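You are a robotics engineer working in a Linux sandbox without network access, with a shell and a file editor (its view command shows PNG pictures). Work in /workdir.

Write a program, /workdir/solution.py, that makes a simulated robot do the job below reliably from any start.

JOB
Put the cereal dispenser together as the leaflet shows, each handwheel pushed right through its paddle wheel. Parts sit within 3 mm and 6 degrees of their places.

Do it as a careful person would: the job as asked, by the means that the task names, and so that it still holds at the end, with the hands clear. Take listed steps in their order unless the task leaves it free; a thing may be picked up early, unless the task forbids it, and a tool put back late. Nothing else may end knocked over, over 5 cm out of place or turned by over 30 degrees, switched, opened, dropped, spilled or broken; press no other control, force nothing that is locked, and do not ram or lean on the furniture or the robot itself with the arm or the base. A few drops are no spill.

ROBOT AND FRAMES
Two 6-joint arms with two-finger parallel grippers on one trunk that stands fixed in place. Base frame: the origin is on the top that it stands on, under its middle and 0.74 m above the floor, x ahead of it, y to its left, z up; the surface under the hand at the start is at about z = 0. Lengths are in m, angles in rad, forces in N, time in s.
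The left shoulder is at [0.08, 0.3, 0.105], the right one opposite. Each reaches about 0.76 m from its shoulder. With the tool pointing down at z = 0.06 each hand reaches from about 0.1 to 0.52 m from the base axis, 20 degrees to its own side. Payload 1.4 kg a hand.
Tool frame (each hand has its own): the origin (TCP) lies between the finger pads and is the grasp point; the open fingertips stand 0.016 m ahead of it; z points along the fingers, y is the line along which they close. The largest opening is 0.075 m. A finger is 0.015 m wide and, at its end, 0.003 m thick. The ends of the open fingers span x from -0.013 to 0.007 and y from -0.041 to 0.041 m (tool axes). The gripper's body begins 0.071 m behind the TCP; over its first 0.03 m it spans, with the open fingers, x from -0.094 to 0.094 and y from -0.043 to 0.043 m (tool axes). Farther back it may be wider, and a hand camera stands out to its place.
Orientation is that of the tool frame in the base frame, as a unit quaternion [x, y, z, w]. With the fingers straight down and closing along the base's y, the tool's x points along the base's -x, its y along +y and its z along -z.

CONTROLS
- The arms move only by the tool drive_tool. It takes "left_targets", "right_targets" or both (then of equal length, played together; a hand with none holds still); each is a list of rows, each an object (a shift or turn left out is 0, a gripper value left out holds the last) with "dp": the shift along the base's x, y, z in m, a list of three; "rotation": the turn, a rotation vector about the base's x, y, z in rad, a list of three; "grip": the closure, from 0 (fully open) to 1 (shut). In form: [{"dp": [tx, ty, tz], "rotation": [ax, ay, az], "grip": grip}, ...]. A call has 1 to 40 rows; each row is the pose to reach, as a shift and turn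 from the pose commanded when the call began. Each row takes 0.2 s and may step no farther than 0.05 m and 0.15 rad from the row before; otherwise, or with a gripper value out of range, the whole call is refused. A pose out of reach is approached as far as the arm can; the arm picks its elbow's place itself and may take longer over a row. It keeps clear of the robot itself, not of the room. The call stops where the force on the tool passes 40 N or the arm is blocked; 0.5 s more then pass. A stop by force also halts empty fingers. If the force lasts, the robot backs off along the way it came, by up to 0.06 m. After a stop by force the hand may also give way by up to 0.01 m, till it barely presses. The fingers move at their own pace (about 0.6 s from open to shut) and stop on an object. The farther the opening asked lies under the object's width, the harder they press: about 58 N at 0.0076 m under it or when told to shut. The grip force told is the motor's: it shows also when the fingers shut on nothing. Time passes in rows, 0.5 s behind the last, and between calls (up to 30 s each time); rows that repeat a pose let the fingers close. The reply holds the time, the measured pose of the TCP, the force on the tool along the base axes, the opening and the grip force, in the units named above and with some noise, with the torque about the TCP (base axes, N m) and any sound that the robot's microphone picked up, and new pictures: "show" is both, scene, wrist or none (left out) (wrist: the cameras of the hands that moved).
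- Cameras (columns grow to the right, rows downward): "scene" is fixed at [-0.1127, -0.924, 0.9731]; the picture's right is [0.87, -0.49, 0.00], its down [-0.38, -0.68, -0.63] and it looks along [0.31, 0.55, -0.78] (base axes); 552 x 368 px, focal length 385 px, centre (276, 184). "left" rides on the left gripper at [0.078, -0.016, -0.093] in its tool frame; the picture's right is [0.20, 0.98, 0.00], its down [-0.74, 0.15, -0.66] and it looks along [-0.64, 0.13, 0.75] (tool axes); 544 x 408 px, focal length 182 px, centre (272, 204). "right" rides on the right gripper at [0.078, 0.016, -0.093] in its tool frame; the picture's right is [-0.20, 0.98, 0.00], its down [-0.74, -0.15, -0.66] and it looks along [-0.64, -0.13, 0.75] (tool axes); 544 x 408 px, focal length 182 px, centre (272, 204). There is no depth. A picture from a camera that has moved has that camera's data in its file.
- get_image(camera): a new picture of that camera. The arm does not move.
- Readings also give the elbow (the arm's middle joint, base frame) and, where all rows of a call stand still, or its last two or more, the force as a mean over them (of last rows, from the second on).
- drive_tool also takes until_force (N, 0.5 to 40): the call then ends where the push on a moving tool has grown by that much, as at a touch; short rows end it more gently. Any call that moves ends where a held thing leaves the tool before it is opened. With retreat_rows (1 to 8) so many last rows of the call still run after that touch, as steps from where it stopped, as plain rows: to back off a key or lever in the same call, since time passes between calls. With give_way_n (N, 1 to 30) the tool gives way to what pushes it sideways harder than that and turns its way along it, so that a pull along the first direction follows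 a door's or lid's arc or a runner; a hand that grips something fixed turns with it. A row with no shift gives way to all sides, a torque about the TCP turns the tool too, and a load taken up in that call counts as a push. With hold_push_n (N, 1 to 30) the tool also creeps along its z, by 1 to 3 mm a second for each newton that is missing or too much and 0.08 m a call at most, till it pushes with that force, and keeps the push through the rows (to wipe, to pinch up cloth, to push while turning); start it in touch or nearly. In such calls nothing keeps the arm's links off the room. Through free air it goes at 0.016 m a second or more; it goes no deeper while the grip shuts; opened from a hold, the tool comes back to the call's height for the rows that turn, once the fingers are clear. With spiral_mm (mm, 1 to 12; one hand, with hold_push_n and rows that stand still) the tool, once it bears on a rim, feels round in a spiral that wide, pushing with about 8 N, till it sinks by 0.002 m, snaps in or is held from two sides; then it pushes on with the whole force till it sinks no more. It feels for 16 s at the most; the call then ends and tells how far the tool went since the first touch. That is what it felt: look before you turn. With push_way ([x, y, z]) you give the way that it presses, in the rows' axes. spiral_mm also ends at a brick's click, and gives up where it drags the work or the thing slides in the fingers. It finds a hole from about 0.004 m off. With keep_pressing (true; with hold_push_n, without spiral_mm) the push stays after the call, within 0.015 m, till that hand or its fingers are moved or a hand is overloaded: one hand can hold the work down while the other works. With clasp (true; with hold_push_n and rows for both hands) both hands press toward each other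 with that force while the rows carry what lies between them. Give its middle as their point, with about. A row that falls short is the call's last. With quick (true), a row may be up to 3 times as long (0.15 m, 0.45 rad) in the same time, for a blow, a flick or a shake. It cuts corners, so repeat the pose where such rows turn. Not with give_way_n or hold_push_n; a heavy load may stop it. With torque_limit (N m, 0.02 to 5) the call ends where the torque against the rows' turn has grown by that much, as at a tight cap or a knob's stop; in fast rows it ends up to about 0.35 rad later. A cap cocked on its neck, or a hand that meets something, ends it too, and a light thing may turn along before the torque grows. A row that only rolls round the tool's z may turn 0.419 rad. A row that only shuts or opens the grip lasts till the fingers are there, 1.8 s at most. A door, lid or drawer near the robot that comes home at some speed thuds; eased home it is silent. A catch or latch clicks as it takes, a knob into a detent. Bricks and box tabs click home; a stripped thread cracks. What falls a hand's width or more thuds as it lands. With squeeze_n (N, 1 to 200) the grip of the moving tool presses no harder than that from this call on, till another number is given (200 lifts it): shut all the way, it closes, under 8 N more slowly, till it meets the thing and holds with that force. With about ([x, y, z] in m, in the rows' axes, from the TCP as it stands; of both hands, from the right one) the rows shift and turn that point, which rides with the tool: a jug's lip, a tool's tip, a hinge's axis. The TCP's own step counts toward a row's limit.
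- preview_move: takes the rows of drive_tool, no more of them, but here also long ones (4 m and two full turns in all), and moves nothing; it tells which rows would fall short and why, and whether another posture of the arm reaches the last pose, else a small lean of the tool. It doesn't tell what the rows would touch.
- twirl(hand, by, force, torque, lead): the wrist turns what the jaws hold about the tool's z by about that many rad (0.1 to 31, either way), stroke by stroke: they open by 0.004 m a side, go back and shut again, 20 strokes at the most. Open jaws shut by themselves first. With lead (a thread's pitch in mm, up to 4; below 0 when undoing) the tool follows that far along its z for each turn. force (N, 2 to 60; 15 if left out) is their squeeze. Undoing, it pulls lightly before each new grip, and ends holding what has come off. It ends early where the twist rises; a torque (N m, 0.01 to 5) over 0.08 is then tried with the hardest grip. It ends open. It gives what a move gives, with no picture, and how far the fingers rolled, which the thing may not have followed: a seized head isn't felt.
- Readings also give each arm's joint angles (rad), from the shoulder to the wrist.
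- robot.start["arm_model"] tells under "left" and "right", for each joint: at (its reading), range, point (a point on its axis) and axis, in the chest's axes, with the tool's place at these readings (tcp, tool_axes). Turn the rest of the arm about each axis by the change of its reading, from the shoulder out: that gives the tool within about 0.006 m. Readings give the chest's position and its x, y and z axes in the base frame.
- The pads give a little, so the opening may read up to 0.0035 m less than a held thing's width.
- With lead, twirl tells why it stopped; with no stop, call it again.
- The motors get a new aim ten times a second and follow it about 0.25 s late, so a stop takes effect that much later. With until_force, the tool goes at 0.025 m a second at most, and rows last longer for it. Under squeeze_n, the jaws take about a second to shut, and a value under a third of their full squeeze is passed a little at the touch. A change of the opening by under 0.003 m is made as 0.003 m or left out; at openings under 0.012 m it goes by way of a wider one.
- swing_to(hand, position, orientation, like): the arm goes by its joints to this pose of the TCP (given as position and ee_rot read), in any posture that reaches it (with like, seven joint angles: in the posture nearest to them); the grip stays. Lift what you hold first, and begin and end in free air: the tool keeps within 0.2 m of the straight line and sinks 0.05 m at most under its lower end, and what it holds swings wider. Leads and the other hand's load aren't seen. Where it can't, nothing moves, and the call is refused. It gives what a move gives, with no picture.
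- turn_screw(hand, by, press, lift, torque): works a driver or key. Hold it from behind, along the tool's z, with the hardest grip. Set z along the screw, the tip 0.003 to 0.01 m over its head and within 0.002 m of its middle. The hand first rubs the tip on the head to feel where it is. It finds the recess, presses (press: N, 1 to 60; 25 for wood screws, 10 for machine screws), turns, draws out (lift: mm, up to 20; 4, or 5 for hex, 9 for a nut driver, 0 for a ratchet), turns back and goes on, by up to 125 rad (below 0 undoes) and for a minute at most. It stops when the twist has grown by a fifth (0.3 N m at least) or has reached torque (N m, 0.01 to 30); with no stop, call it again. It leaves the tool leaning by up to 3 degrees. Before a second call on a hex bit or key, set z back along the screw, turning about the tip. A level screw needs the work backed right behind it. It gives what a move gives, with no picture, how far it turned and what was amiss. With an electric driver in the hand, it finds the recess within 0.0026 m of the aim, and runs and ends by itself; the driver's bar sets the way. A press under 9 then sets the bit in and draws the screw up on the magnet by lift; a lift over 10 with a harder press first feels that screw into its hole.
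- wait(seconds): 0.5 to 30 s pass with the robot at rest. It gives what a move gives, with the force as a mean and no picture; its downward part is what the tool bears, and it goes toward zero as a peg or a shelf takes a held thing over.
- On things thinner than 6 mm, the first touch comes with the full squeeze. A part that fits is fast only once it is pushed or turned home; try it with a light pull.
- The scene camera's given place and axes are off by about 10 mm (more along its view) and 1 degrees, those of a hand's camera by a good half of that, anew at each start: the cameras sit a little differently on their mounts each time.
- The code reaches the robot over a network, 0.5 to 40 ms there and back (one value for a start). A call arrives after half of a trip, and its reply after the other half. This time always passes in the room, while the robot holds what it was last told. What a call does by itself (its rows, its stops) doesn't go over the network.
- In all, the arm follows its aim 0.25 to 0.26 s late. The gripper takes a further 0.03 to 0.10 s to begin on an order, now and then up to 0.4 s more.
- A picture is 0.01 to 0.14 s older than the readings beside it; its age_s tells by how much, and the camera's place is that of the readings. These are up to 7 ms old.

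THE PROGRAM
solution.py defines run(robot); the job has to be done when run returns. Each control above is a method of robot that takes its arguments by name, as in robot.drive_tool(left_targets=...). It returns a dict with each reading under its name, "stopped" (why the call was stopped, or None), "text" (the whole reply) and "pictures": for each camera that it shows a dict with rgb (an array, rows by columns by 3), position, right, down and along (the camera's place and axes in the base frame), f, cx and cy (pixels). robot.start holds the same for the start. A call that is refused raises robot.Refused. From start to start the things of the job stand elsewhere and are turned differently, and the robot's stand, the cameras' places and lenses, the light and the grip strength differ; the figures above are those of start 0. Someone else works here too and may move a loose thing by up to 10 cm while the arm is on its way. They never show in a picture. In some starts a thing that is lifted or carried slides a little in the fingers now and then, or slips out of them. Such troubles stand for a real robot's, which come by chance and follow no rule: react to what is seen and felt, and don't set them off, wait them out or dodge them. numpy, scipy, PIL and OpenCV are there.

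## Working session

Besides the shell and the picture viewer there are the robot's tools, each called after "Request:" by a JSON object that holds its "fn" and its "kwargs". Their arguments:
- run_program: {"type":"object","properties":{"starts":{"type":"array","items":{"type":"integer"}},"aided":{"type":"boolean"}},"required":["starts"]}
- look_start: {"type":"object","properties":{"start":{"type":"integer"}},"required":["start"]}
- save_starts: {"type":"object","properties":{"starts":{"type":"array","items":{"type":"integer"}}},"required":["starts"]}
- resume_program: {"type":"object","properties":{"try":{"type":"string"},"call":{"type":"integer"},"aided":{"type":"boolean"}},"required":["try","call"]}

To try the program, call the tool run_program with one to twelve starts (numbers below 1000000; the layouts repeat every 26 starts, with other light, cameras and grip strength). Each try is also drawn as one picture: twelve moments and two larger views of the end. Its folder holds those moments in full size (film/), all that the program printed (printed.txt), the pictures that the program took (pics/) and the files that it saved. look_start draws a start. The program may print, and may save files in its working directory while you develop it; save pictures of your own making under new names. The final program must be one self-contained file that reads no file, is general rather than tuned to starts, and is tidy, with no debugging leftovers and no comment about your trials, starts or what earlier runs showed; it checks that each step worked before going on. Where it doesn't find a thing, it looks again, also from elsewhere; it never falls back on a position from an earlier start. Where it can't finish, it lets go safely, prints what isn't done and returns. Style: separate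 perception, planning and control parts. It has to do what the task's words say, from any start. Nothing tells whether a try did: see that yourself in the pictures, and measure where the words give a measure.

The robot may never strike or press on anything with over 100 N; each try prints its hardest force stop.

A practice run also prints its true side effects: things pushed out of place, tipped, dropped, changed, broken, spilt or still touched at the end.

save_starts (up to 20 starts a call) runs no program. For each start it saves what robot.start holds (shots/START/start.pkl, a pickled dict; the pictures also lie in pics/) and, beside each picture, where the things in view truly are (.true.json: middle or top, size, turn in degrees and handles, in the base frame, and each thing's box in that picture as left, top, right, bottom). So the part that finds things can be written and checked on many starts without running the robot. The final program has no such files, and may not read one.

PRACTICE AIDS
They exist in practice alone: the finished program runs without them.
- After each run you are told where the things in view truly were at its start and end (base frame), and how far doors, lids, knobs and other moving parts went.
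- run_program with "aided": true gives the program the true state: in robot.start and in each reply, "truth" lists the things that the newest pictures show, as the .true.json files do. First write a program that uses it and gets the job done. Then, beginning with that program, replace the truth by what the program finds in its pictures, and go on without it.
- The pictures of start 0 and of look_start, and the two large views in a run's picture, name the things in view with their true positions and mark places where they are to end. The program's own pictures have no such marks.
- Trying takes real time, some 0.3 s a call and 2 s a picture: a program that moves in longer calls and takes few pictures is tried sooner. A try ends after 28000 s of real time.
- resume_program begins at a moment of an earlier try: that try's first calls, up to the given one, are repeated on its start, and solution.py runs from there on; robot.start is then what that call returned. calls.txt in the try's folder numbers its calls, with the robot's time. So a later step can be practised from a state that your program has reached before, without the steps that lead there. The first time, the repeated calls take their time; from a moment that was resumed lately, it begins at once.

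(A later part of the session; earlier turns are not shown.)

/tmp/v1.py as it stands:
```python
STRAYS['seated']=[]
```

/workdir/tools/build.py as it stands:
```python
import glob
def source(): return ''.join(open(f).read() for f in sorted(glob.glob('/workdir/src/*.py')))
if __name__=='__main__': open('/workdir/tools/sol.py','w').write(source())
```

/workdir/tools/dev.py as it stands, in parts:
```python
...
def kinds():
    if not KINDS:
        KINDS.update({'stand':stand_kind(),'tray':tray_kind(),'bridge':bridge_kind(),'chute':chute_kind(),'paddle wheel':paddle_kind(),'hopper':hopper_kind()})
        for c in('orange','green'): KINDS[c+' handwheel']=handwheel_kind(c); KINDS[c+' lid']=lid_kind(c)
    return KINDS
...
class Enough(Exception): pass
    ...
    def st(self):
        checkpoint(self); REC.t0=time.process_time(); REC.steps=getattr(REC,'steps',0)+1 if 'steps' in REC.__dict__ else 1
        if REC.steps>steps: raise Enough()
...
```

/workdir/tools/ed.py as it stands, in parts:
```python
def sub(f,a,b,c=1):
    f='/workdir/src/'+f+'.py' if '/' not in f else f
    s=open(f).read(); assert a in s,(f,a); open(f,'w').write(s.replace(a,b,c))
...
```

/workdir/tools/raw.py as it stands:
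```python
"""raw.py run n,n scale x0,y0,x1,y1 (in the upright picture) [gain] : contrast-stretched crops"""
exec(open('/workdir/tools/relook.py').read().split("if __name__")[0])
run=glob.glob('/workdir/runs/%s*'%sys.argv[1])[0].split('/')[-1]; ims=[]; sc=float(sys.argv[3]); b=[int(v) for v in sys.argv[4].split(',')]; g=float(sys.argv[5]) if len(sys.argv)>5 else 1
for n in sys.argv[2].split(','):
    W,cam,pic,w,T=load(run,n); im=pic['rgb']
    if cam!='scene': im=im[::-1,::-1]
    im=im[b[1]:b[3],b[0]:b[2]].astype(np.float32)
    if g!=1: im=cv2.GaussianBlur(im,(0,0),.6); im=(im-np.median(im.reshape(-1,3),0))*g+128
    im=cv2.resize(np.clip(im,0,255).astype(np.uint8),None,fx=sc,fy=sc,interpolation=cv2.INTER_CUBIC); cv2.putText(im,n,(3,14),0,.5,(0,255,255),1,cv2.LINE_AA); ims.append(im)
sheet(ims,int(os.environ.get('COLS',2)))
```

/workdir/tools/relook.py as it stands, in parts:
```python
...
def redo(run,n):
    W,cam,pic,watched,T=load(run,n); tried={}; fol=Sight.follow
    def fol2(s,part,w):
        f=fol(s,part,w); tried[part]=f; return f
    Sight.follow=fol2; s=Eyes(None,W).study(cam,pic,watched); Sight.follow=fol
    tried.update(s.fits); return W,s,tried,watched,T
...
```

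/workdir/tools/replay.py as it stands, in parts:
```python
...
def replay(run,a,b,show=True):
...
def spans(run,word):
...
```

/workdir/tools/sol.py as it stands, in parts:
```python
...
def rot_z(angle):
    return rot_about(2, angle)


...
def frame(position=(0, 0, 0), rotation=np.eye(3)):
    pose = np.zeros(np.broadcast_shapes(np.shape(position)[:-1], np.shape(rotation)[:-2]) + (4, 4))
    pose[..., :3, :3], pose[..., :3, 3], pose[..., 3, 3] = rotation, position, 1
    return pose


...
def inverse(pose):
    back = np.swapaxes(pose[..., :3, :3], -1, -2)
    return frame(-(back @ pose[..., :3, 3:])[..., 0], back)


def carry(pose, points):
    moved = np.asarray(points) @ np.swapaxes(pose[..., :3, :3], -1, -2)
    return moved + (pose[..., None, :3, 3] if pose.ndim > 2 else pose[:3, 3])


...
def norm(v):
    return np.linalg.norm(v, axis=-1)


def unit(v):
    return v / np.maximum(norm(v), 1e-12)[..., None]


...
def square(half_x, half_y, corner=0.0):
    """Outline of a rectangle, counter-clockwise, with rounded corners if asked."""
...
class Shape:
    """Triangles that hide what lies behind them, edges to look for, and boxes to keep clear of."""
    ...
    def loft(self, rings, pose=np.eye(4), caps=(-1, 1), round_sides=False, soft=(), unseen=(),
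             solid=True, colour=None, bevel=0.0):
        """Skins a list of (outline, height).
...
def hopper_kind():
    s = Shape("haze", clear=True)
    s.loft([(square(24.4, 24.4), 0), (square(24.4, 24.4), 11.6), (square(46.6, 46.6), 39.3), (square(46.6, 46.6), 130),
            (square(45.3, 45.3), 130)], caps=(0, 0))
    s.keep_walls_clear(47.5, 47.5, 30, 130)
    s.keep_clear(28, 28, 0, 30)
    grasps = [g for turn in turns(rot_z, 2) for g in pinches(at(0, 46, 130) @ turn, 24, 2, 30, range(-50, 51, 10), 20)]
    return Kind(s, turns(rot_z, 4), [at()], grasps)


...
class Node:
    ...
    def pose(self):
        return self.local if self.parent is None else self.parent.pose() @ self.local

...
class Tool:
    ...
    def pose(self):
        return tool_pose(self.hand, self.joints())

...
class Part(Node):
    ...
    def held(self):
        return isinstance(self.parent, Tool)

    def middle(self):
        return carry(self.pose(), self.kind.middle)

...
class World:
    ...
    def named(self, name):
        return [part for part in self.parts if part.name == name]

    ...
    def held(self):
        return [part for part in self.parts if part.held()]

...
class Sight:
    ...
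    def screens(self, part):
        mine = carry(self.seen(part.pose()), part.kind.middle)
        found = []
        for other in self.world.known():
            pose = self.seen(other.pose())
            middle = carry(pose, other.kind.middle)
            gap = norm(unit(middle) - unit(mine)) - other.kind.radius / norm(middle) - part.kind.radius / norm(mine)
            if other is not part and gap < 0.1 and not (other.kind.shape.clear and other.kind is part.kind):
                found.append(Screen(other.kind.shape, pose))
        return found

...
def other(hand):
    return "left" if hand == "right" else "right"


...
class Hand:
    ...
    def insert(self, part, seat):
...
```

View /workdir/view/a.png

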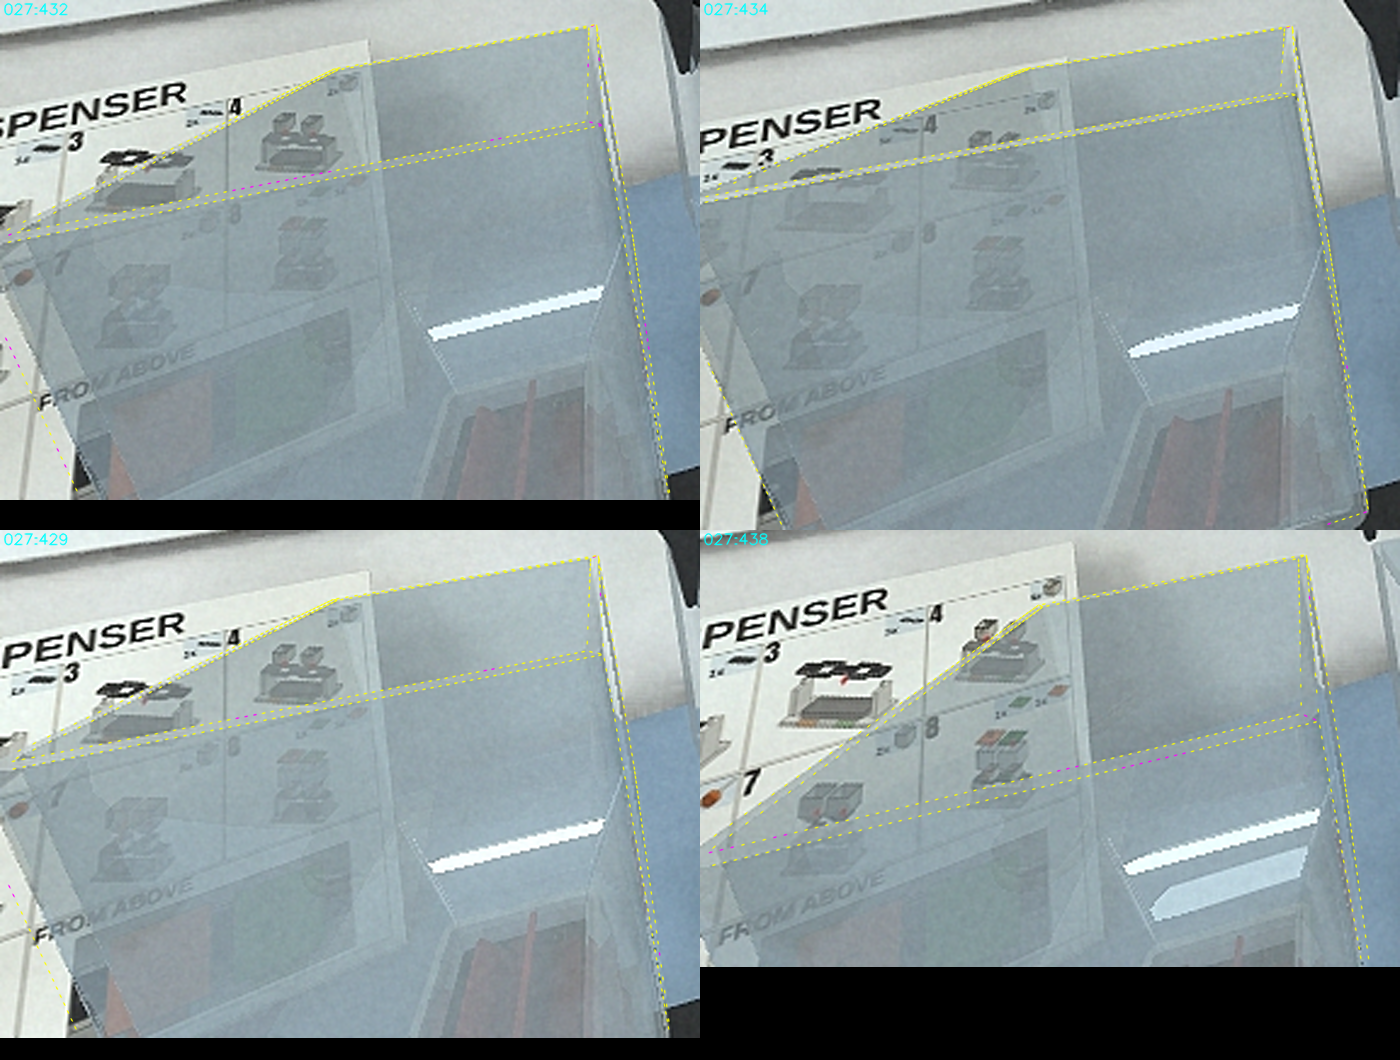

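```bash
cd /workdir; export OMP_NUM_THREADS=1 OPENBLAS_NUM_THREADS=1; cat tools/ed.py; python3 - <<'P'
import sys; sys.path.insert(0,'tools')
from ed import *
sub('d_parts','''    s.loft([(square(24.4, 24.4), 0), (square(24.4, 24.4), 11.6), (square(46.6, 46.6), 39.3), (square(46.6, 46.6), 130),
            (square(45.3, 45.3), 130)], caps=(0, 0))''','''    s.loft([(square(half, half), z) for half, z in ((25.5, 0), (25.5, 11.8), (47.5, 39.5), (47.5, 130), (44.6, 130))], caps=(0, 0))''')
sub('g_sight','''not (other.kind.shape.clear and other.kind is part.kind):''','''not (part.kind.shape.clear and other.kind is part.kind and other.parent is None):''')
P
python3 tools/build.py; PRE="exec(open('/tmp/v1.py').read())" python3 tools/replay.py '027_*' lid;  PRE="exec(open('/tmp/v1.py').read())" python3 tools/replay.py '027_*' hopper
```

```text
def sub(f,a,b,c=1):
    f='/workdir/src/'+f+'.py' if '/' not in f else f
    s=open(f).read(); assert a in s,(f,a); open(f,'w').write(s.replace(a,b,c))
def cut(f,a,b,new):
    """replace from the start of a up to (not including) b"""
    f='/workdir/src/'+f+'.py'; s=open(f).read(); i=s.index(a); j=s.index(b,i+1) if b else len(s); open(f,'w').write(s[:i]+new+s[j:])
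027_start0 474 1.6/1 3.4/1 3.8/-0 3.5/-1
027_start0 499 1.2/0 1.9/0 0.2/0 1.1/2
027_start0 535 2.6/3 4.8/2 3.5/1 3.5/1 4.1/0
027_start0 615 7.6/-5 8.3/-5 7.8/-4 7.7/-5 8.4/-5 6.6/-4 7.2/-4 7.3/-5 7.6/-5
027_start0 685 3.4/-5 2.3/-3 2.3/-4 1.1/-5 1.4/-5
027_start0 739 10.5/-5 10.6/-5 11.0/-6 12.1/-6 10.2/-7
027_start14 445 2.8/-0 1.4/0 1.2/2 1.6/2 1.9/1 1.4/1
027_start14 471 6.6/-0 1.2/-0 0.7/-0 0.5/-1 0.8/-0 1.4/-0 1.3/-1
027_start20 528 0.5/0 3.0/1 0.6/2 0.6/1 0.6/1 0.9/1
027_start5 568 4.3/-1 2.4/1 1.4/0 1.9/0 1.3/-0 4.0/1 2.0/1 2.2/1 1.9/1 2.0/0 3.1/0 2.5/-0
027_start7 504 2.4/0 2.5/2 1.9/-3 2.5/-0 3.0/1 2.0/1
027_start7 573 7.6/-1 6.3/-2 5.6/-3 5.5/-3 5.3/-3 5.0/-4
027_start7 638 15.5/-16 15.5/-17 14.7/-17 14.5/-17 15.4/-17 15.4/-17
027_start7 672 10.5/-11 10.0/-13 10.1/-13 9.2/-13
027_start7 699 16.0/-20 16.1/-20 17.1/-19 17.7/-20
027_start0 368 1.3/-0 3.6/-0 3.4/-1 3.9/-0 3.9/-0 4.4/-0 4.8/1 3.7/-1 4.0/0
027_start0 433 3.8/-1 3.5/0 2.8/-0 3.2/-0 4.1/-0 4.4/0 3.3/-0
027_start11 764 - - - - -
027_start14 378 5.3/-1 2.9/-1 2.5/-1 3.5/-1 2.9/-1 2.7/-0 1.9/-1
027_start14 417 4.4/-1 3.3/-1 2.6/-1 3.0/-1 2.3/-1
027_start20 436 1.7/0 2.4/5 3.4/-1 3.2/-1 4.2/-1 4.5/-1 7.8/-5 2.9/1 3.1/1 2.1/-1 2.2/0 4.0/-1
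027_start20 495 8.4/-2 5.9/-0 5.9/0 5.6/0 5.2/1 5.9/-0 3.5/-1
027_start5 509 5.1/2 4.8/2 5.1/-0 5.5/-0 2.5/-2
027_start5 538 5.2/0 2.8/0 3.4/0 3.6/-0 4.4/0 4.6/0 2.6/1
027_start7 415 2.7/-1 0.7/-2 0.8/-1 1.2/-1 1.7/-2
027_start7 453 3.2/2 1.6/1 0.9/1 1.1/1 0.9/1 1.2/2 1.4/1 2.7/2 2.2/1 1.9/1
```

```bash
cd /workdir; for s in 7 10 20; do a=$(grep -n "MOVE tray.*seat" runs/027_start$s/log.txt | head -1 | cut -d: -f2 | awk '{print $1}'); b=$(grep "DONE tray.*\] T" runs/027_start$s/log.txt | head -1 | awk '{print $1}'); echo $s $a $b; W=170 N=40 X='CHECK' tools/lg 027_start$s $((b-14)) $b | grep -v Trying | head -32; done
```

```text
7 86 129
/workdir/runs/027_start7
115 217 glide err [0.4 0.9 0.8] [ 0.1 -0.1 0.1] F [-0.7, -0.8, -1.5]
115 217 misfit@7 1.3 1.0 [-0.9 0.5 0.9 0.1 0.1 0.1]
116 219 glide err [-0.2 -0.5 -0.4] [-0.2 0. -0.1] F [-0.8, -0.6, -2.6]
116 219 misfit@7 0.9 -0.2 [ 0.7 -0.3 -0.4 -0.1 -0.2 -0.1]
117 219 look right st 0.52/220 tr 0.76/218
117 219 misfit@7 0.8 -0.4 [ 0.5 -0. -0.7 -0. -0.3 -0.3]
118 222 glide err [-0.6 -0.8 3.4] [ 0.2 -0.2 -0.1] F [-0.3, -0.8, 1.6]
118 222 misfit@0 1.1 1.2 [ 0.7 -0.6 1. 0.2 0.2 -0.1]
119 222 look right st 0.58/267 tr 0.75/220
119 222 misfit@0 1.8 2.4 [ 1.3 -0.6 2.2 0.6 -0. -0.2]
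119 222 misfit@0 1.8 2.4 [ 1.3 -0.6 2.2 0.6 -0. -0.2]
120 224 glide err [-0.6 -0.7 -1.3] [-0.2 0.1 0. ] F [0.4, -0.6, -2.5]
121 227 glide err [-0.1 -0.7 0.6] [ 0. -0.3 0.1] F [-1.4, -0.6, -1.9]
121 227 misfit@7 0.7 0.9 [0.7 0. 0.8 0.3 0. 0.1]
122 227 look right st 0.53/223 tr 0.75/218
122 227 misfit@7 0.6 0.7 [0.5 0.2 0.5 0.4 0. 0. ]
123 230 glide err [-0.4 -0.3 3.7] [ 0.1 -0. -0.1] F [-0.8, 0.3, 2.6]
123 230 misfit@0 0.8 1.3 [ 0.4 -0.4 1.2 0. 0.1 -0.1]
124 233 circle 0.002 F [-0.6, 1.4, 2.7]
124 233 misfit@0 0.7 1.1 [ 0.1 0.5 1. -0. 0. -0.1]
125 233 look right st 0.57/313 tr 0.72/208
125 233 misfit@0 0.4 0.1 [ 0. 0.1 -0.1 -0.5 -0.1 0.1]
127 235 grip 16 -> 15.1
128 237 glide err [ 1.7 2.2 -1.1] [ 0.1 -0.1 0.2] F [0.3, -0.6, -1.9]
129 237 look right tr 0.71/182
129 237 verify tr True 0.23
129 237 DONE tray [-0.3 -0.5 -0.4 -0.3 -0.3 -0. ] T [-0.1 -1. 29. ] yaw 181 tilt 4 z [0.016, 0.041] bel [-0. 1. -3.] st [0.268, -0.13]
129 237 MOVE bridge left 2.9 seat [ 12. -28. 152. 27. 100. 19.] [ 62. 29. 67. 54. 78. -20.] plan 0s
Not done, or not in its place: tray, hopper, green lid.
10 19 48
/workdir/runs/027_start10
 35 72 glide err [-1.6 0.4 -1.5] [0.1 0.3 0. ] F [1.5, 1.2, -0.7]
 35 72 misfit@7 1.9 -1.6 [-0.1 -1.8 -1.8 -0.3 0. 0. ]
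 36 75 glide err [-2.3 -0.4 -1.3] [ 0. 0.5 -0.2] F [-1.3, 0.1, -1.9]
 36 75 misfit@7 3.1 -1.4 [ 1. -2.5 -1.6 -0.5 -0.1 -0.2]
 37 77 glide err [ 0.6 -0.4 0.1] [ 0.1 -0.2 -0.2] F [-0.4, 0.6, -1.0]
 37 77 misfit@7 1.2 0.3 [ 0.3 0.7 0.2 0.2 0.1 -0.2]
 38 77 look right st 0.54/244 tr 0.71/220
 38 77 misfit@7 2.2 0.6 [-1.8 1.2 0.2 -0.4 0.3 -0. ]
 39 80 glide err [-0.2 2. 0.1] [0.4 0.1 0.1] F [-0.3, -1.1, -0.5]
 39 80 misfit@7 2.4 0.4 [-2.1 -0.7 0. -0.2 0.4 0.1]
 40 83 glide err [ 0.5 1. -0.2] [ 0.2 -0.1 0.1] F [0.5, 0.3, -0.7]
 40 83 misfit@7 1.4 0.1 [-1.2 0.3 -0.1 0.1 0.2 0.1]
 41 85 glide err [-0.3 0.4 -0.7] [0.1 0. 0.3] F [0.1, -0.3, -1.2]
 41 85 misfit@7 1.1 -0.6 [-0.6 -0.4 -0.7 -0.1 0.1 0.3]
 42 85 look right st 0.52/213 tr 0.76/220
 42 85 misfit@7 0.4 -0.2 [ 0. -0.2 -0.5 -0.3 0.2 0.1]
 43 88 glide err [0.2 0.2 2.7] [ 0.3 -0.3 0.2] F [-0.4, -1.6, 2.1]
 43 88 misfit@0 0.9 0.8 [-0.6 0.2 0.4 0.2 0.4 0.2]
 44 88 look right st 0.53/207 tr 0.71/219
 44 88 misfit@0 0.9 1.1 [-0. 0.7 0.7 0.1 0.4 0.1]
 46 90 grip 16 -> 15.3
 47 92 glide err [-0.4 -0. -1. ] [-0.3 -0.2 0.1] F [-0.3, -1.1, -1.7]
 48 92 look right tr 0.71/198
 48 92 verify tr True 0.19
 48 92 DONE tray [ 0.1 -0.1 -0.5 -0.6 0.1 0.1] T [ 0.2 -1. 29. ] yaw 180 tilt 4 z [0.016, 0.041] bel [-0. 1. -4.] st [0.281, -0.296]
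 48 92 MOVE bridge right 4.8 seat [ 75. 56. 44. 78. 90. -96.] [ 11. -12. 114. 77. 90. -69.] plan 0s
Not done, or not in its place: green handwheel, hopper, hopper, orange lid, green lid.
20 44 68
/workdir/runs/027_start20
 54 102 look right tr 0.64/227
 56 108 look scene 
 57 108 look right st 0.54/481 tr 0.63/224
 59 111 look right st 0.55/178 tr 0.74/226
 61 117 glide err [-0.2 -0.1 1.1] [ 0.1 -0.1 -0.2] F [-0.4, 0.2, -1.4]
 61 117 misfit@7 0.5 1.2 [ 0.1 -0.1 1.1 0.1 0.1 -0.2]
 62 117 look right st 0.57/193 tr 0.71/225
 62 117 misfit@7 0.7 1.4 [0.1 0.6 1.2 0.3 0.1 0. ]
 63 120 glide err [-0.4 0. 3.8] [-0. 0. 0.2] F [-0.4, 0.9, 2.4]
 63 120 misfit@0 0.8 1.3 [-0.1 -0.4 1.2 -0. -0. 0.2]
 64 120 look right st 0.57/259 tr 0.76/186
 64 120 misfit@0 0.8 1.1 [-0.1 -0.5 1. 0. -0. 0.1]
 66 122 grip 16 -> 15.2
 67 124 glide err [ 1. 0. -0.6] [-0.1 -0.5 0.2] F [-0.8, -0.6, -1.0]
 68 124 look right tr 0.67/206
 68 124 verify tr True 0.36
 68 124 DONE tray [-0.2 -1. -0.3 -0.5 0.3 0.1] T [ 0. -2. 29.] yaw 180 tilt 4 z [0.016, 0.041] bel [-0. 1. -3.] st [0.28, -0.342]
 68 124 MOVE bridge left 9.0 [0.18 0.16] [ 18. 21. 106. 60. 85. 25.] [ 31. -3. 135. 53. 82. 50.] plan 1s
Not done, or not in its place: tray, hopper, orange lid, green lid.
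```

```bash
cd /workdir; export OMP_NUM_THREADS=1 OPENBLAS_NUM_THREADS=1; cat > tools/tr.py <<'P'
"""tr.py run name n,n.. : truth against belief (stand frame) before and after each look"""
exec(open('/workdir/tools/relook.py').read().split("if __name__")[0])
run=glob.glob('/workdir/runs/%s'%sys.argv[1])[0].split('/')[-1]; st=None
for n in sys.argv[3].split(','):
    W,s,tried,w,T=redo(run,n); st=next((t for t in T if 'stand' in t['name']),st); p=w[0] if w and sys.argv[2] in w[0].name else [p for p in W.parts if sys.argv[2] in p.name][0]
    S=frame((*st['centre'][:2],0),rot_z(st['yaw']*DEG)); L=inverse(W.named('stand')[0].pose())@p.pose(); m=carry(L,p.kind.middle)
    t=min([t for t in T if TN.get(t['name'])==p.name],key=lambda t:norm(t['centre']-p.middle()),default=None)
    print(n,'bel',(m/MM).round(1),'up',(L[:2,2]/DEG).round(1),'true',t and ((carry(inverse(S),np.array(t['centre']))/MM).round(1),t['tilt'],t['foot_top_z']))
P
python3 tools/tr.py 027_start20 tray 57,59,62,64,68; python3 tools/tr.py 027_start7 tray 117,119,122,125,129;  python3 tools/tr.py 027_start10 tray 42,44,48; COLS=2 python3 tools/relook.py 027_start20 62,64,68,59 800 fit
```

```text
57 bel [  0.3  42.8 155.2] up [  0.4 -13.1] true (array([  1.,  41., 158.]), 13, [0.138, 0.179])
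59 bel [ 0.2 -2.3 48.2] up [ 1.5 -0.1] true (array([ 1., -3., 52.]), 2, [0.039, 0.065])
62 bel [-0.2  0.5 33.8] up [ 0.1 -0.2] true (array([ 0., -1., 37.]), 1, [0.027, 0.048])
64 bel [-0.4 -0.8 27.4] up [-0.1  0.6] true (array([ 0., -2., 30.]), 1, [0.02, 0.041])
68 bel [-0.2 -0.8 25.7] up [0.3 0.5] true (array([ 0., -2., 29.]), 4, [0.016, 0.041])
117 bel [ 0.4 -0.1 32.3] up [-0.3  0. ] true (array([ 0.8, -2.1, 35. ]), 2, [0.023, 0.047])
119 bel [ 1.2 -0.8 28.1] up [-0.  -0.6] true (array([ 1.8, -2.2, 31. ]), 0, [0.021, 0.041])
122 bel [ 0.4  0.  33.5] up [ 0.  -0.4] true (array([ 0.8, -2.1, 36. ]), 1, [0.025, 0.047])
125 bel [-0.1  0.2 25.9] up [-0.1  0.5] true (array([ 0.8, -2.1, 29. ]), 2, [0.018, 0.041])
129 bel [-0.4 -0.4 25.6] up [-0.3  0.3] true (array([-0.1, -1. , 29. ]), 4, [0.016, 0.041])
42 bel [ 0.1 -0.1 32.5] up [0.2 0.3] true (array([ 0.3, -2. , 36. ]), 2, [0.024, 0.048])
44 bel [ 0.   0.6 26.7] up [ 0.4 -0.1] true (array([ 0.3, -2. , 30. ]), 1, [0.019, 0.041])
48 bel [ 0.1 -0.  25.5] up [0.1 0.6] true (array([ 0.2, -1. , 29. ]), 4, [0.016, 0.041])
62 ch 0.63/285 ch 0.40/75 ho 0.40/84 tr 0.71/225 st 0.56/192
64 ch 0.65/280 ch 0.38/48 ho 0.40/51 tr 0.73/224 st 0.58/252
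68 ch 0.60/294 ch 0.39/105 st 0.56/272 !ho 0.27/156 tr 0.67/206
59 ch 0.60/300 ch 0.39/87 ho 0.40/122 tr 0.74/226 st 0.54/177
```

View /workdir/view/a.png

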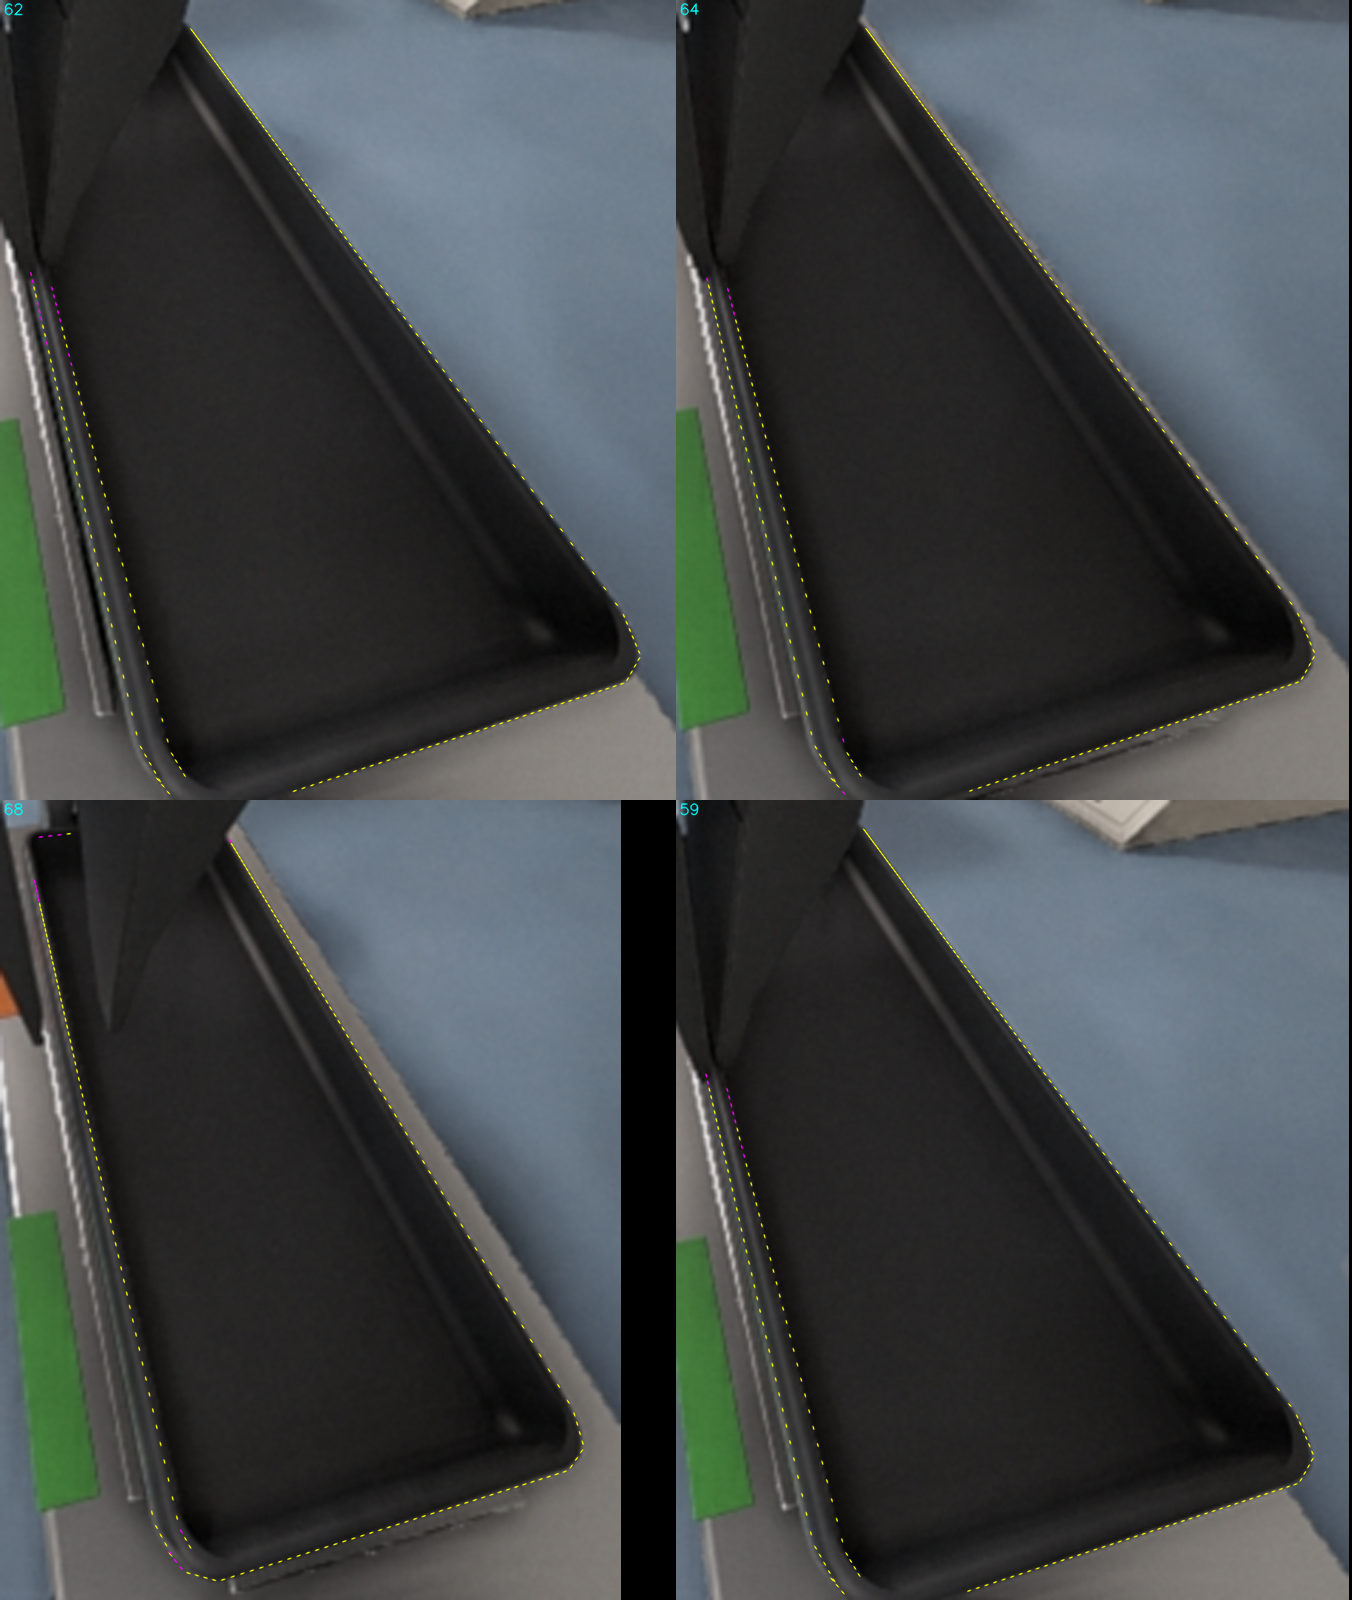

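```bash
cd /workdir; export OMP_NUM_THREADS=1 OPENBLAS_NUM_THREADS=1; cat > tools/bias.py <<'P'
"""bias.py runs word : chained replay of each seating; error (belief - truth, stand axes) at the last looks while held"""
exec(open('/workdir/tools/replay.py').read().split("if __name__")[0])
def rel_err(W,held,sup,T):
    global ST
    ST=next((t for t in T if 'stand' in t['name']),ST if 'ST' in globals() else None)
    S=frame((*ST['centre'][:2],0),rot_z(ST['yaw']*DEG)); L=inverse(W.named('stand')[0].pose())@held.pose(); m=carry(L,held.kind.middle)
    t=min([t for t in T if TN.get(t['name'])==held.name],key=lambda t:norm(t['centre']-held.middle()),default=None)
    if t is None: return None
    c=carry(inverse(W.named('stand')[0].pose())@held.parent.pose()@W.cameras[held.parent.hand].local,np.zeros(3))-m
    return (m-carry(inverse(S),np.array(t['centre'])))/MM,np.degrees(np.arccos(abs(L[2,2]))),t['tilt'],unit(c)
exec(os.environ.get('PRE','')); allv=[]
for run in sorted(sum([glob.glob('/workdir/runs/'+g) for g in sys.argv[1].split(',')],[])):
    run=run.split('/')[-1]
    for a,b in spans(run,sys.argv[2]):
        r=[e for n,e in replay(run,a,b,False)[2:6] if e is not None]
        if r:
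            m=np.mean([e[0] for e in r],0); allv.append(m)
            if not os.environ.get('Q'): print(run,a,m.round(1),'along view %.1f'%(m@r[-1][3]),'tilt bel %.1f true %.1f'%(np.mean([e[1] for e in r]),np.mean([e[2] for e in r])),'cam',r[-1][3].round(1))
print('mean',np.mean(allv,0).round(2),'rms',np.sqrt(np.mean(np.square(allv),0)).round(2))
P
python3 tools/bias.py '027_*' tray;  python3 tools/bias.py '027_*' bridge; python3 tools/bias.py '027_*' chute
```

```text
Traceback (most recent call last):
  File "/workdir/tools/bias.py", line 2, in <module>
    exec(open('/workdir/tools/replay.py').read().split("if __name__")[0])
    ~~~~^^^^^^^^^^^^^^^^^^^^^^^^^^^^^^^^^^^^^^^^^^^^^^^^^^^^^^^^^^^^^^^^^
  File "<string>", line 2
    exec(open('/workdir/tools/relook.py').read().split("
                                                       ^
SyntaxError: unterminated string literal (detected at line 2)
Traceback (most recent call last):
  File "/workdir/tools/bias.py", line 2, in <module>
    exec(open('/workdir/tools/replay.py').read().split("if __name__")[0])
    ~~~~^^^^^^^^^^^^^^^^^^^^^^^^^^^^^^^^^^^^^^^^^^^^^^^^^^^^^^^^^^^^^^^^^
  File "<string>", line 2
    exec(open('/workdir/tools/relook.py').read().split("
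                                                       ^
SyntaxError: unterminated string literal (detected at line 2)
Traceback (most recent call last):
  File "/workdir/tools/bias.py", line 2, in <module>
    exec(open('/workdir/tools/replay.py').read().split("if __name__")[0])
    ~~~~^^^^^^^^^^^^^^^^^^^^^^^^^^^^^^^^^^^^^^^^^^^^^^^^^^^^^^^^^^^^^^^^^
  File "<string>", line 2
    exec(open('/workdir/tools/relook.py').read().split("
                                                       ^
SyntaxError: unterminated string literal (detected at line 2)
```

```bash
cd /workdir; export OMP_NUM_THREADS=1 OPENBLAS_NUM_THREADS=1; sed -i '2s/split("if __name__")/split("\\nif __name__")/' tools/bias.py; python3 tools/bias.py '027_*' tray;  python3 tools/bias.py '027_*' bridge; python3 tools/bias.py '027_*' chute
```

```text
027_start0 51 [ 2.3 -0.6 -2.8] along view -3.6 tilt bel 0.9 true 1.0 cam [-0.6  0.4  0.7]
027_start0 81 [ 0.4  0.3 -3.8] along view -2.7 tilt bel 1.7 true 1.0 cam [-0.7  0.4  0.7]
027_start10 26 [-0.5  2.2 -5.2] along view -4.6 tilt bel 3.4 true 1.7 cam [ 0.6 -0.4  0.7]
027_start11 125 [-41.1  -3.4 -29.4] along view -44.7 tilt bel 7.0 true 30.0 cam [ 0.7 -0.4  0.6]
027_start11 255 [ 8.2  2.1 -2.5] along view 2.2 tilt bel 0.2 true 0.8 cam [ 0.6 -0.3  0.7]
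027_start14 91 [ 0.8  1.5 -1.7] along view -1.2 tilt bel 0.2 true 0.5 cam [ 0.6 -0.4  0.6]
027_start2 112 [ -5.8   2.7 -24.6] along view -21.1 tilt bel 6.3 true 2.7 cam [ 0.7 -0.3  0.7]
027_start2 149 [-0.4  1.5 -3.5] along view -3.1 tilt bel 0.2 true 1.0 cam [ 0.7 -0.3  0.7]
027_start20 52 [-0.2  1.4 -3. ] along view -2.9 tilt bel 0.4 true 1.0 cam [ 0.5 -0.3  0.8]
027_start5 121 [-0.2 -1.1 -4.1] along view -3.0 tilt bel 0.4 true 1.0 cam [-0.7  0.3  0.7]
027_start7 93 [-0.3  2.  -2.6] along view -2.7 tilt bel 0.3 true 1.0 cam [ 0.6 -0.3  0.7]
mean [-3.34  0.77 -7.56] rms [12.8   1.91 11.96]
027_start0 112 [-1.8  0.4  1.9] along view 2.6 tilt bel 0.6 true 0.2 cam [-0.8  0.   0.6]
027_start10 54 [-0.2  0.8 -0.8] along view -0.4 tilt bel 0.4 true 0.7 cam [-0.6  0.1  0.8]
027_start11 318 [ 0.7  0.4 -0.2] along view 0.4 tilt bel 0.1 true 0.0 cam [ 0.8 -0.1  0.6]
027_start14 153 [-1.  -0.3  1.2] along view 1.5 tilt bel 0.3 true 0.8 cam [-0.4  0.2  0.9]
027_start2 175 [-0.4  2.6 -1.8] along view -0.8 tilt bel 2.4 true 2.2 cam [-0.9 -0.1  0.5]
027_start2 225 [ 0.7  3.9 -2.4] along view -2.1 tilt bel 0.6 true 1.0 cam [-0.9 -0.1  0.4]
027_start2 299 [-0.2  1.1 -0.1] along view -0.3 tilt bel 0.3 true 0.3 cam [ 0.7 -0.1  0.7]
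027_start20 95 [ -1.4 -10.    0.7] along view 0.5 tilt bel 0.3 true 0.2 cam [-0.7  0.1  0.7]
027_start5 149 [-0.7  0.5  1.1] along view 0.7 tilt bel 0.3 true 0.0 cam [ 0.4 -0.1  0.9]
027_start7 136 [-2.6  0.3  0. ] along view 2.4 tilt bel 0.5 true 0.5 cam [-0.9 -0.1  0.4]
mean [-0.69 -0.05 -0.01] rms [1.23 3.54 1.28]
027_start0 188 [-0.4  0.1  1.8] along view 1.1 tilt bel 0.5 true 0.0 cam [-0.1 -0.8  0.6]
027_start0 222 [-0.7 -0.4  1.6] along view 1.4 tilt bel 0.4 true 0.0 cam [-0.1 -0.8  0.6]
027_start10 84 [-0.1  0.7  0.4] along view -0.3 tilt bel 0.4 true 0.3 cam [-0.1 -0.8  0.6]
027_start10 109 [-0.4  1.   0.5] along view -0.4 tilt bel 0.4 true 0.0 cam [-0.1 -0.8  0.6]
027_start11 344 [ 0.8 -0.2  0.3] along view 0.9 tilt bel 0.2 true 0.0 cam [ 0.9 -0.1  0.5]
027_start11 507 [ 0.2 -0.2  0.9] along view 0.7 tilt bel 0.4 true 0.0 cam [-0.1 -0.8  0.6]
027_start14 182 [-0.1  0.   0.6] along view 0.4 tilt bel 0.4 true 0.7 cam [-0.2 -0.7  0.6]
027_start14 207 [ 0.1 -0.1  0.4] along view 0.4 tilt bel 0.2 true 0.0 cam [-0.2 -0.7  0.7]
027_start20 123 [-1.3 -0.9  0.6] along view 1.2 tilt bel 0.3 true 0.3 cam [-0.1 -0.8  0.6]
027_start20 208 [-0.4  0.5  0.3] along view -0.0 tilt bel 0.3 true 0.0 cam [-0.1 -0.7  0.7]
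027_start5 181 [-1.1  0.1  0.2] along view 0.1 tilt bel 0.5 true 0.2 cam [-0.1 -0.8  0.6]
027_start5 208 [-0.8 -0.9  0.9] along view 1.4 tilt bel 0.4 true 0.2 cam [-0.1 -0.8  0.6]
027_start7 194 [-0.7 -0.   0.5] along view 0.4 tilt bel 0.3 true 1.0 cam [-0.1 -0.8  0.6]
027_start7 219 [-0.1 -2.1  0.9] along view 2.2 tilt bel 0.4 true 0.3 cam [-0.1 -0.8  0.6]
mean [-0.36 -0.17  0.72] rms [0.64 0.76 0.86]
```

```bash
cd /workdir; export OMP_NUM_THREADS=1 OPENBLAS_NUM_THREADS=1; cat > /tmp/v2.py <<'P'
def mk(x,y,cr,t,b0,b1,top=20):
    s=Shape('black'); o=square(x,y,cr); i=square(x-t,y-t,cr-t)
    s.loft([(o,0),(o,top),(i,top),(i,2.5)],round_sides=True,soft=(0,1,2),unseen=(3,),bevel=(b0,b1,b1,0))
    s.boxes=kinds()['tray'].shape.boxes; kinds()['tray'].shape=s
P
for v in "100,40,7.2,2.9,7,0" "100,40,7.2,2.9,7,1.2" "99.7,39.6,7.2,2.5,7,1.2"; do echo $v; PRE="exec(open('/tmp/v2.py').read());mk($v)" python3 tools/bias.py '027_start0,027_start10,027_start14,027_start20,027_start5,027_start7' tray | cut -c1-80; done; RAW=1 python3 tools/raw.py 027_start20 62,68 3 140,180,400,408 3
```

```text
100,40,7.2,2.9,7,0
027_start0 51 [ 3.1 -0.4 -3.5] along view -4.5 tilt bel 0.8 true 1.0 cam [-0.6  
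027_start0 81 [-0.9 -0.4 -3.8] along view -2.1 tilt bel 0.9 true 1.0 cam [-0.7  
027_start10 26 [ 2.   1.9 -0.8] along view 0.0 tilt bel 1.2 true 1.7 cam [ 0.7 -
027_start14 91 [ 1.   1.1 -1.5] along view -0.9 tilt bel 0.3 true 0.5 cam [ 0.6 
027_start20 52 [-0.1  1.2 -2.6] along view -2.4 tilt bel 0.1 true 1.0 cam [ 0.5 
027_start5 121 [-0.5 -0.9 -3.7] along view -2.5 tilt bel 0.5 true 1.0 cam [-0.7 
027_start7 93 [-0.1  1.8 -2.3] along view -2.3 tilt bel 0.4 true 1.0 cam [ 0.6 -
mean [ 0.64  0.62 -2.6 ] rms [1.47 1.23 2.82]
100,40,7.2,2.9,7,1.2
027_start0 51 [ 3.  -0.3 -2.4] along view -3.6 tilt bel 0.7 true 1.0 cam [-0.6  
027_start0 81 [-0.9 -0.3 -2.5] along view -1.2 tilt bel 0.5 true 1.0 cam [-0.7  
027_start10 26 [-0.3  1.8 -1.6] along view -2.0 tilt bel 1.2 true 1.7 cam [ 0.7 
027_start14 91 [ 1.   0.8 -0.1] along view 0.2 tilt bel 0.4 true 0.5 cam [ 0.6 -
027_start20 52 [-0.   1.2 -1.7] along view -1.7 tilt bel 0.3 true 1.0 cam [ 0.5 
027_start5 121 [-0.5 -0.7 -2.7] along view -1.7 tilt bel 0.2 true 1.0 cam [-0.7 
027_start7 93 [-0.3  1.7 -1.2] along view -1.6 tilt bel 0.3 true 1.0 cam [ 0.6 -
mean [ 0.27  0.59 -1.73] rms [1.28 1.13 1.92]
99.7,39.6,7.2,2.5,7,1.2
027_start0 51 [ 1.5 -0.2 -4.8] along view -4.4 tilt bel 5.8 true 1.0 cam [-0.6  
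027_start0 81 [-1.5  0.4 -1.8] along view -0.0 tilt bel 0.6 true 1.0 cam [-0.7  
027_start10 26 [-0.   1.2 -2.2] along view -1.9 tilt bel 1.7 true 1.7 cam [ 0.7 
027_start14 91 [ 1.2 -0.5  0.5] along view 1.3 tilt bel 1.5 true 0.5 cam [ 0.6 -
027_start20 52 [-0.1  0.8 -0.2] along view -0.5 tilt bel 1.5 true 1.0 cam [ 0.5 
027_start5 121 [-0.9  0.1 -0.8] along view 0.2 tilt bel 1.3 true 1.0 cam [-0.7  
027_start7 93 [1.  1.3 0.7] along view 0.6 tilt bel 1.5 true 1.0 cam [ 0.6 -0.3 
mean [ 0.16  0.44 -1.23] rms [1.06 0.78 2.17]
```

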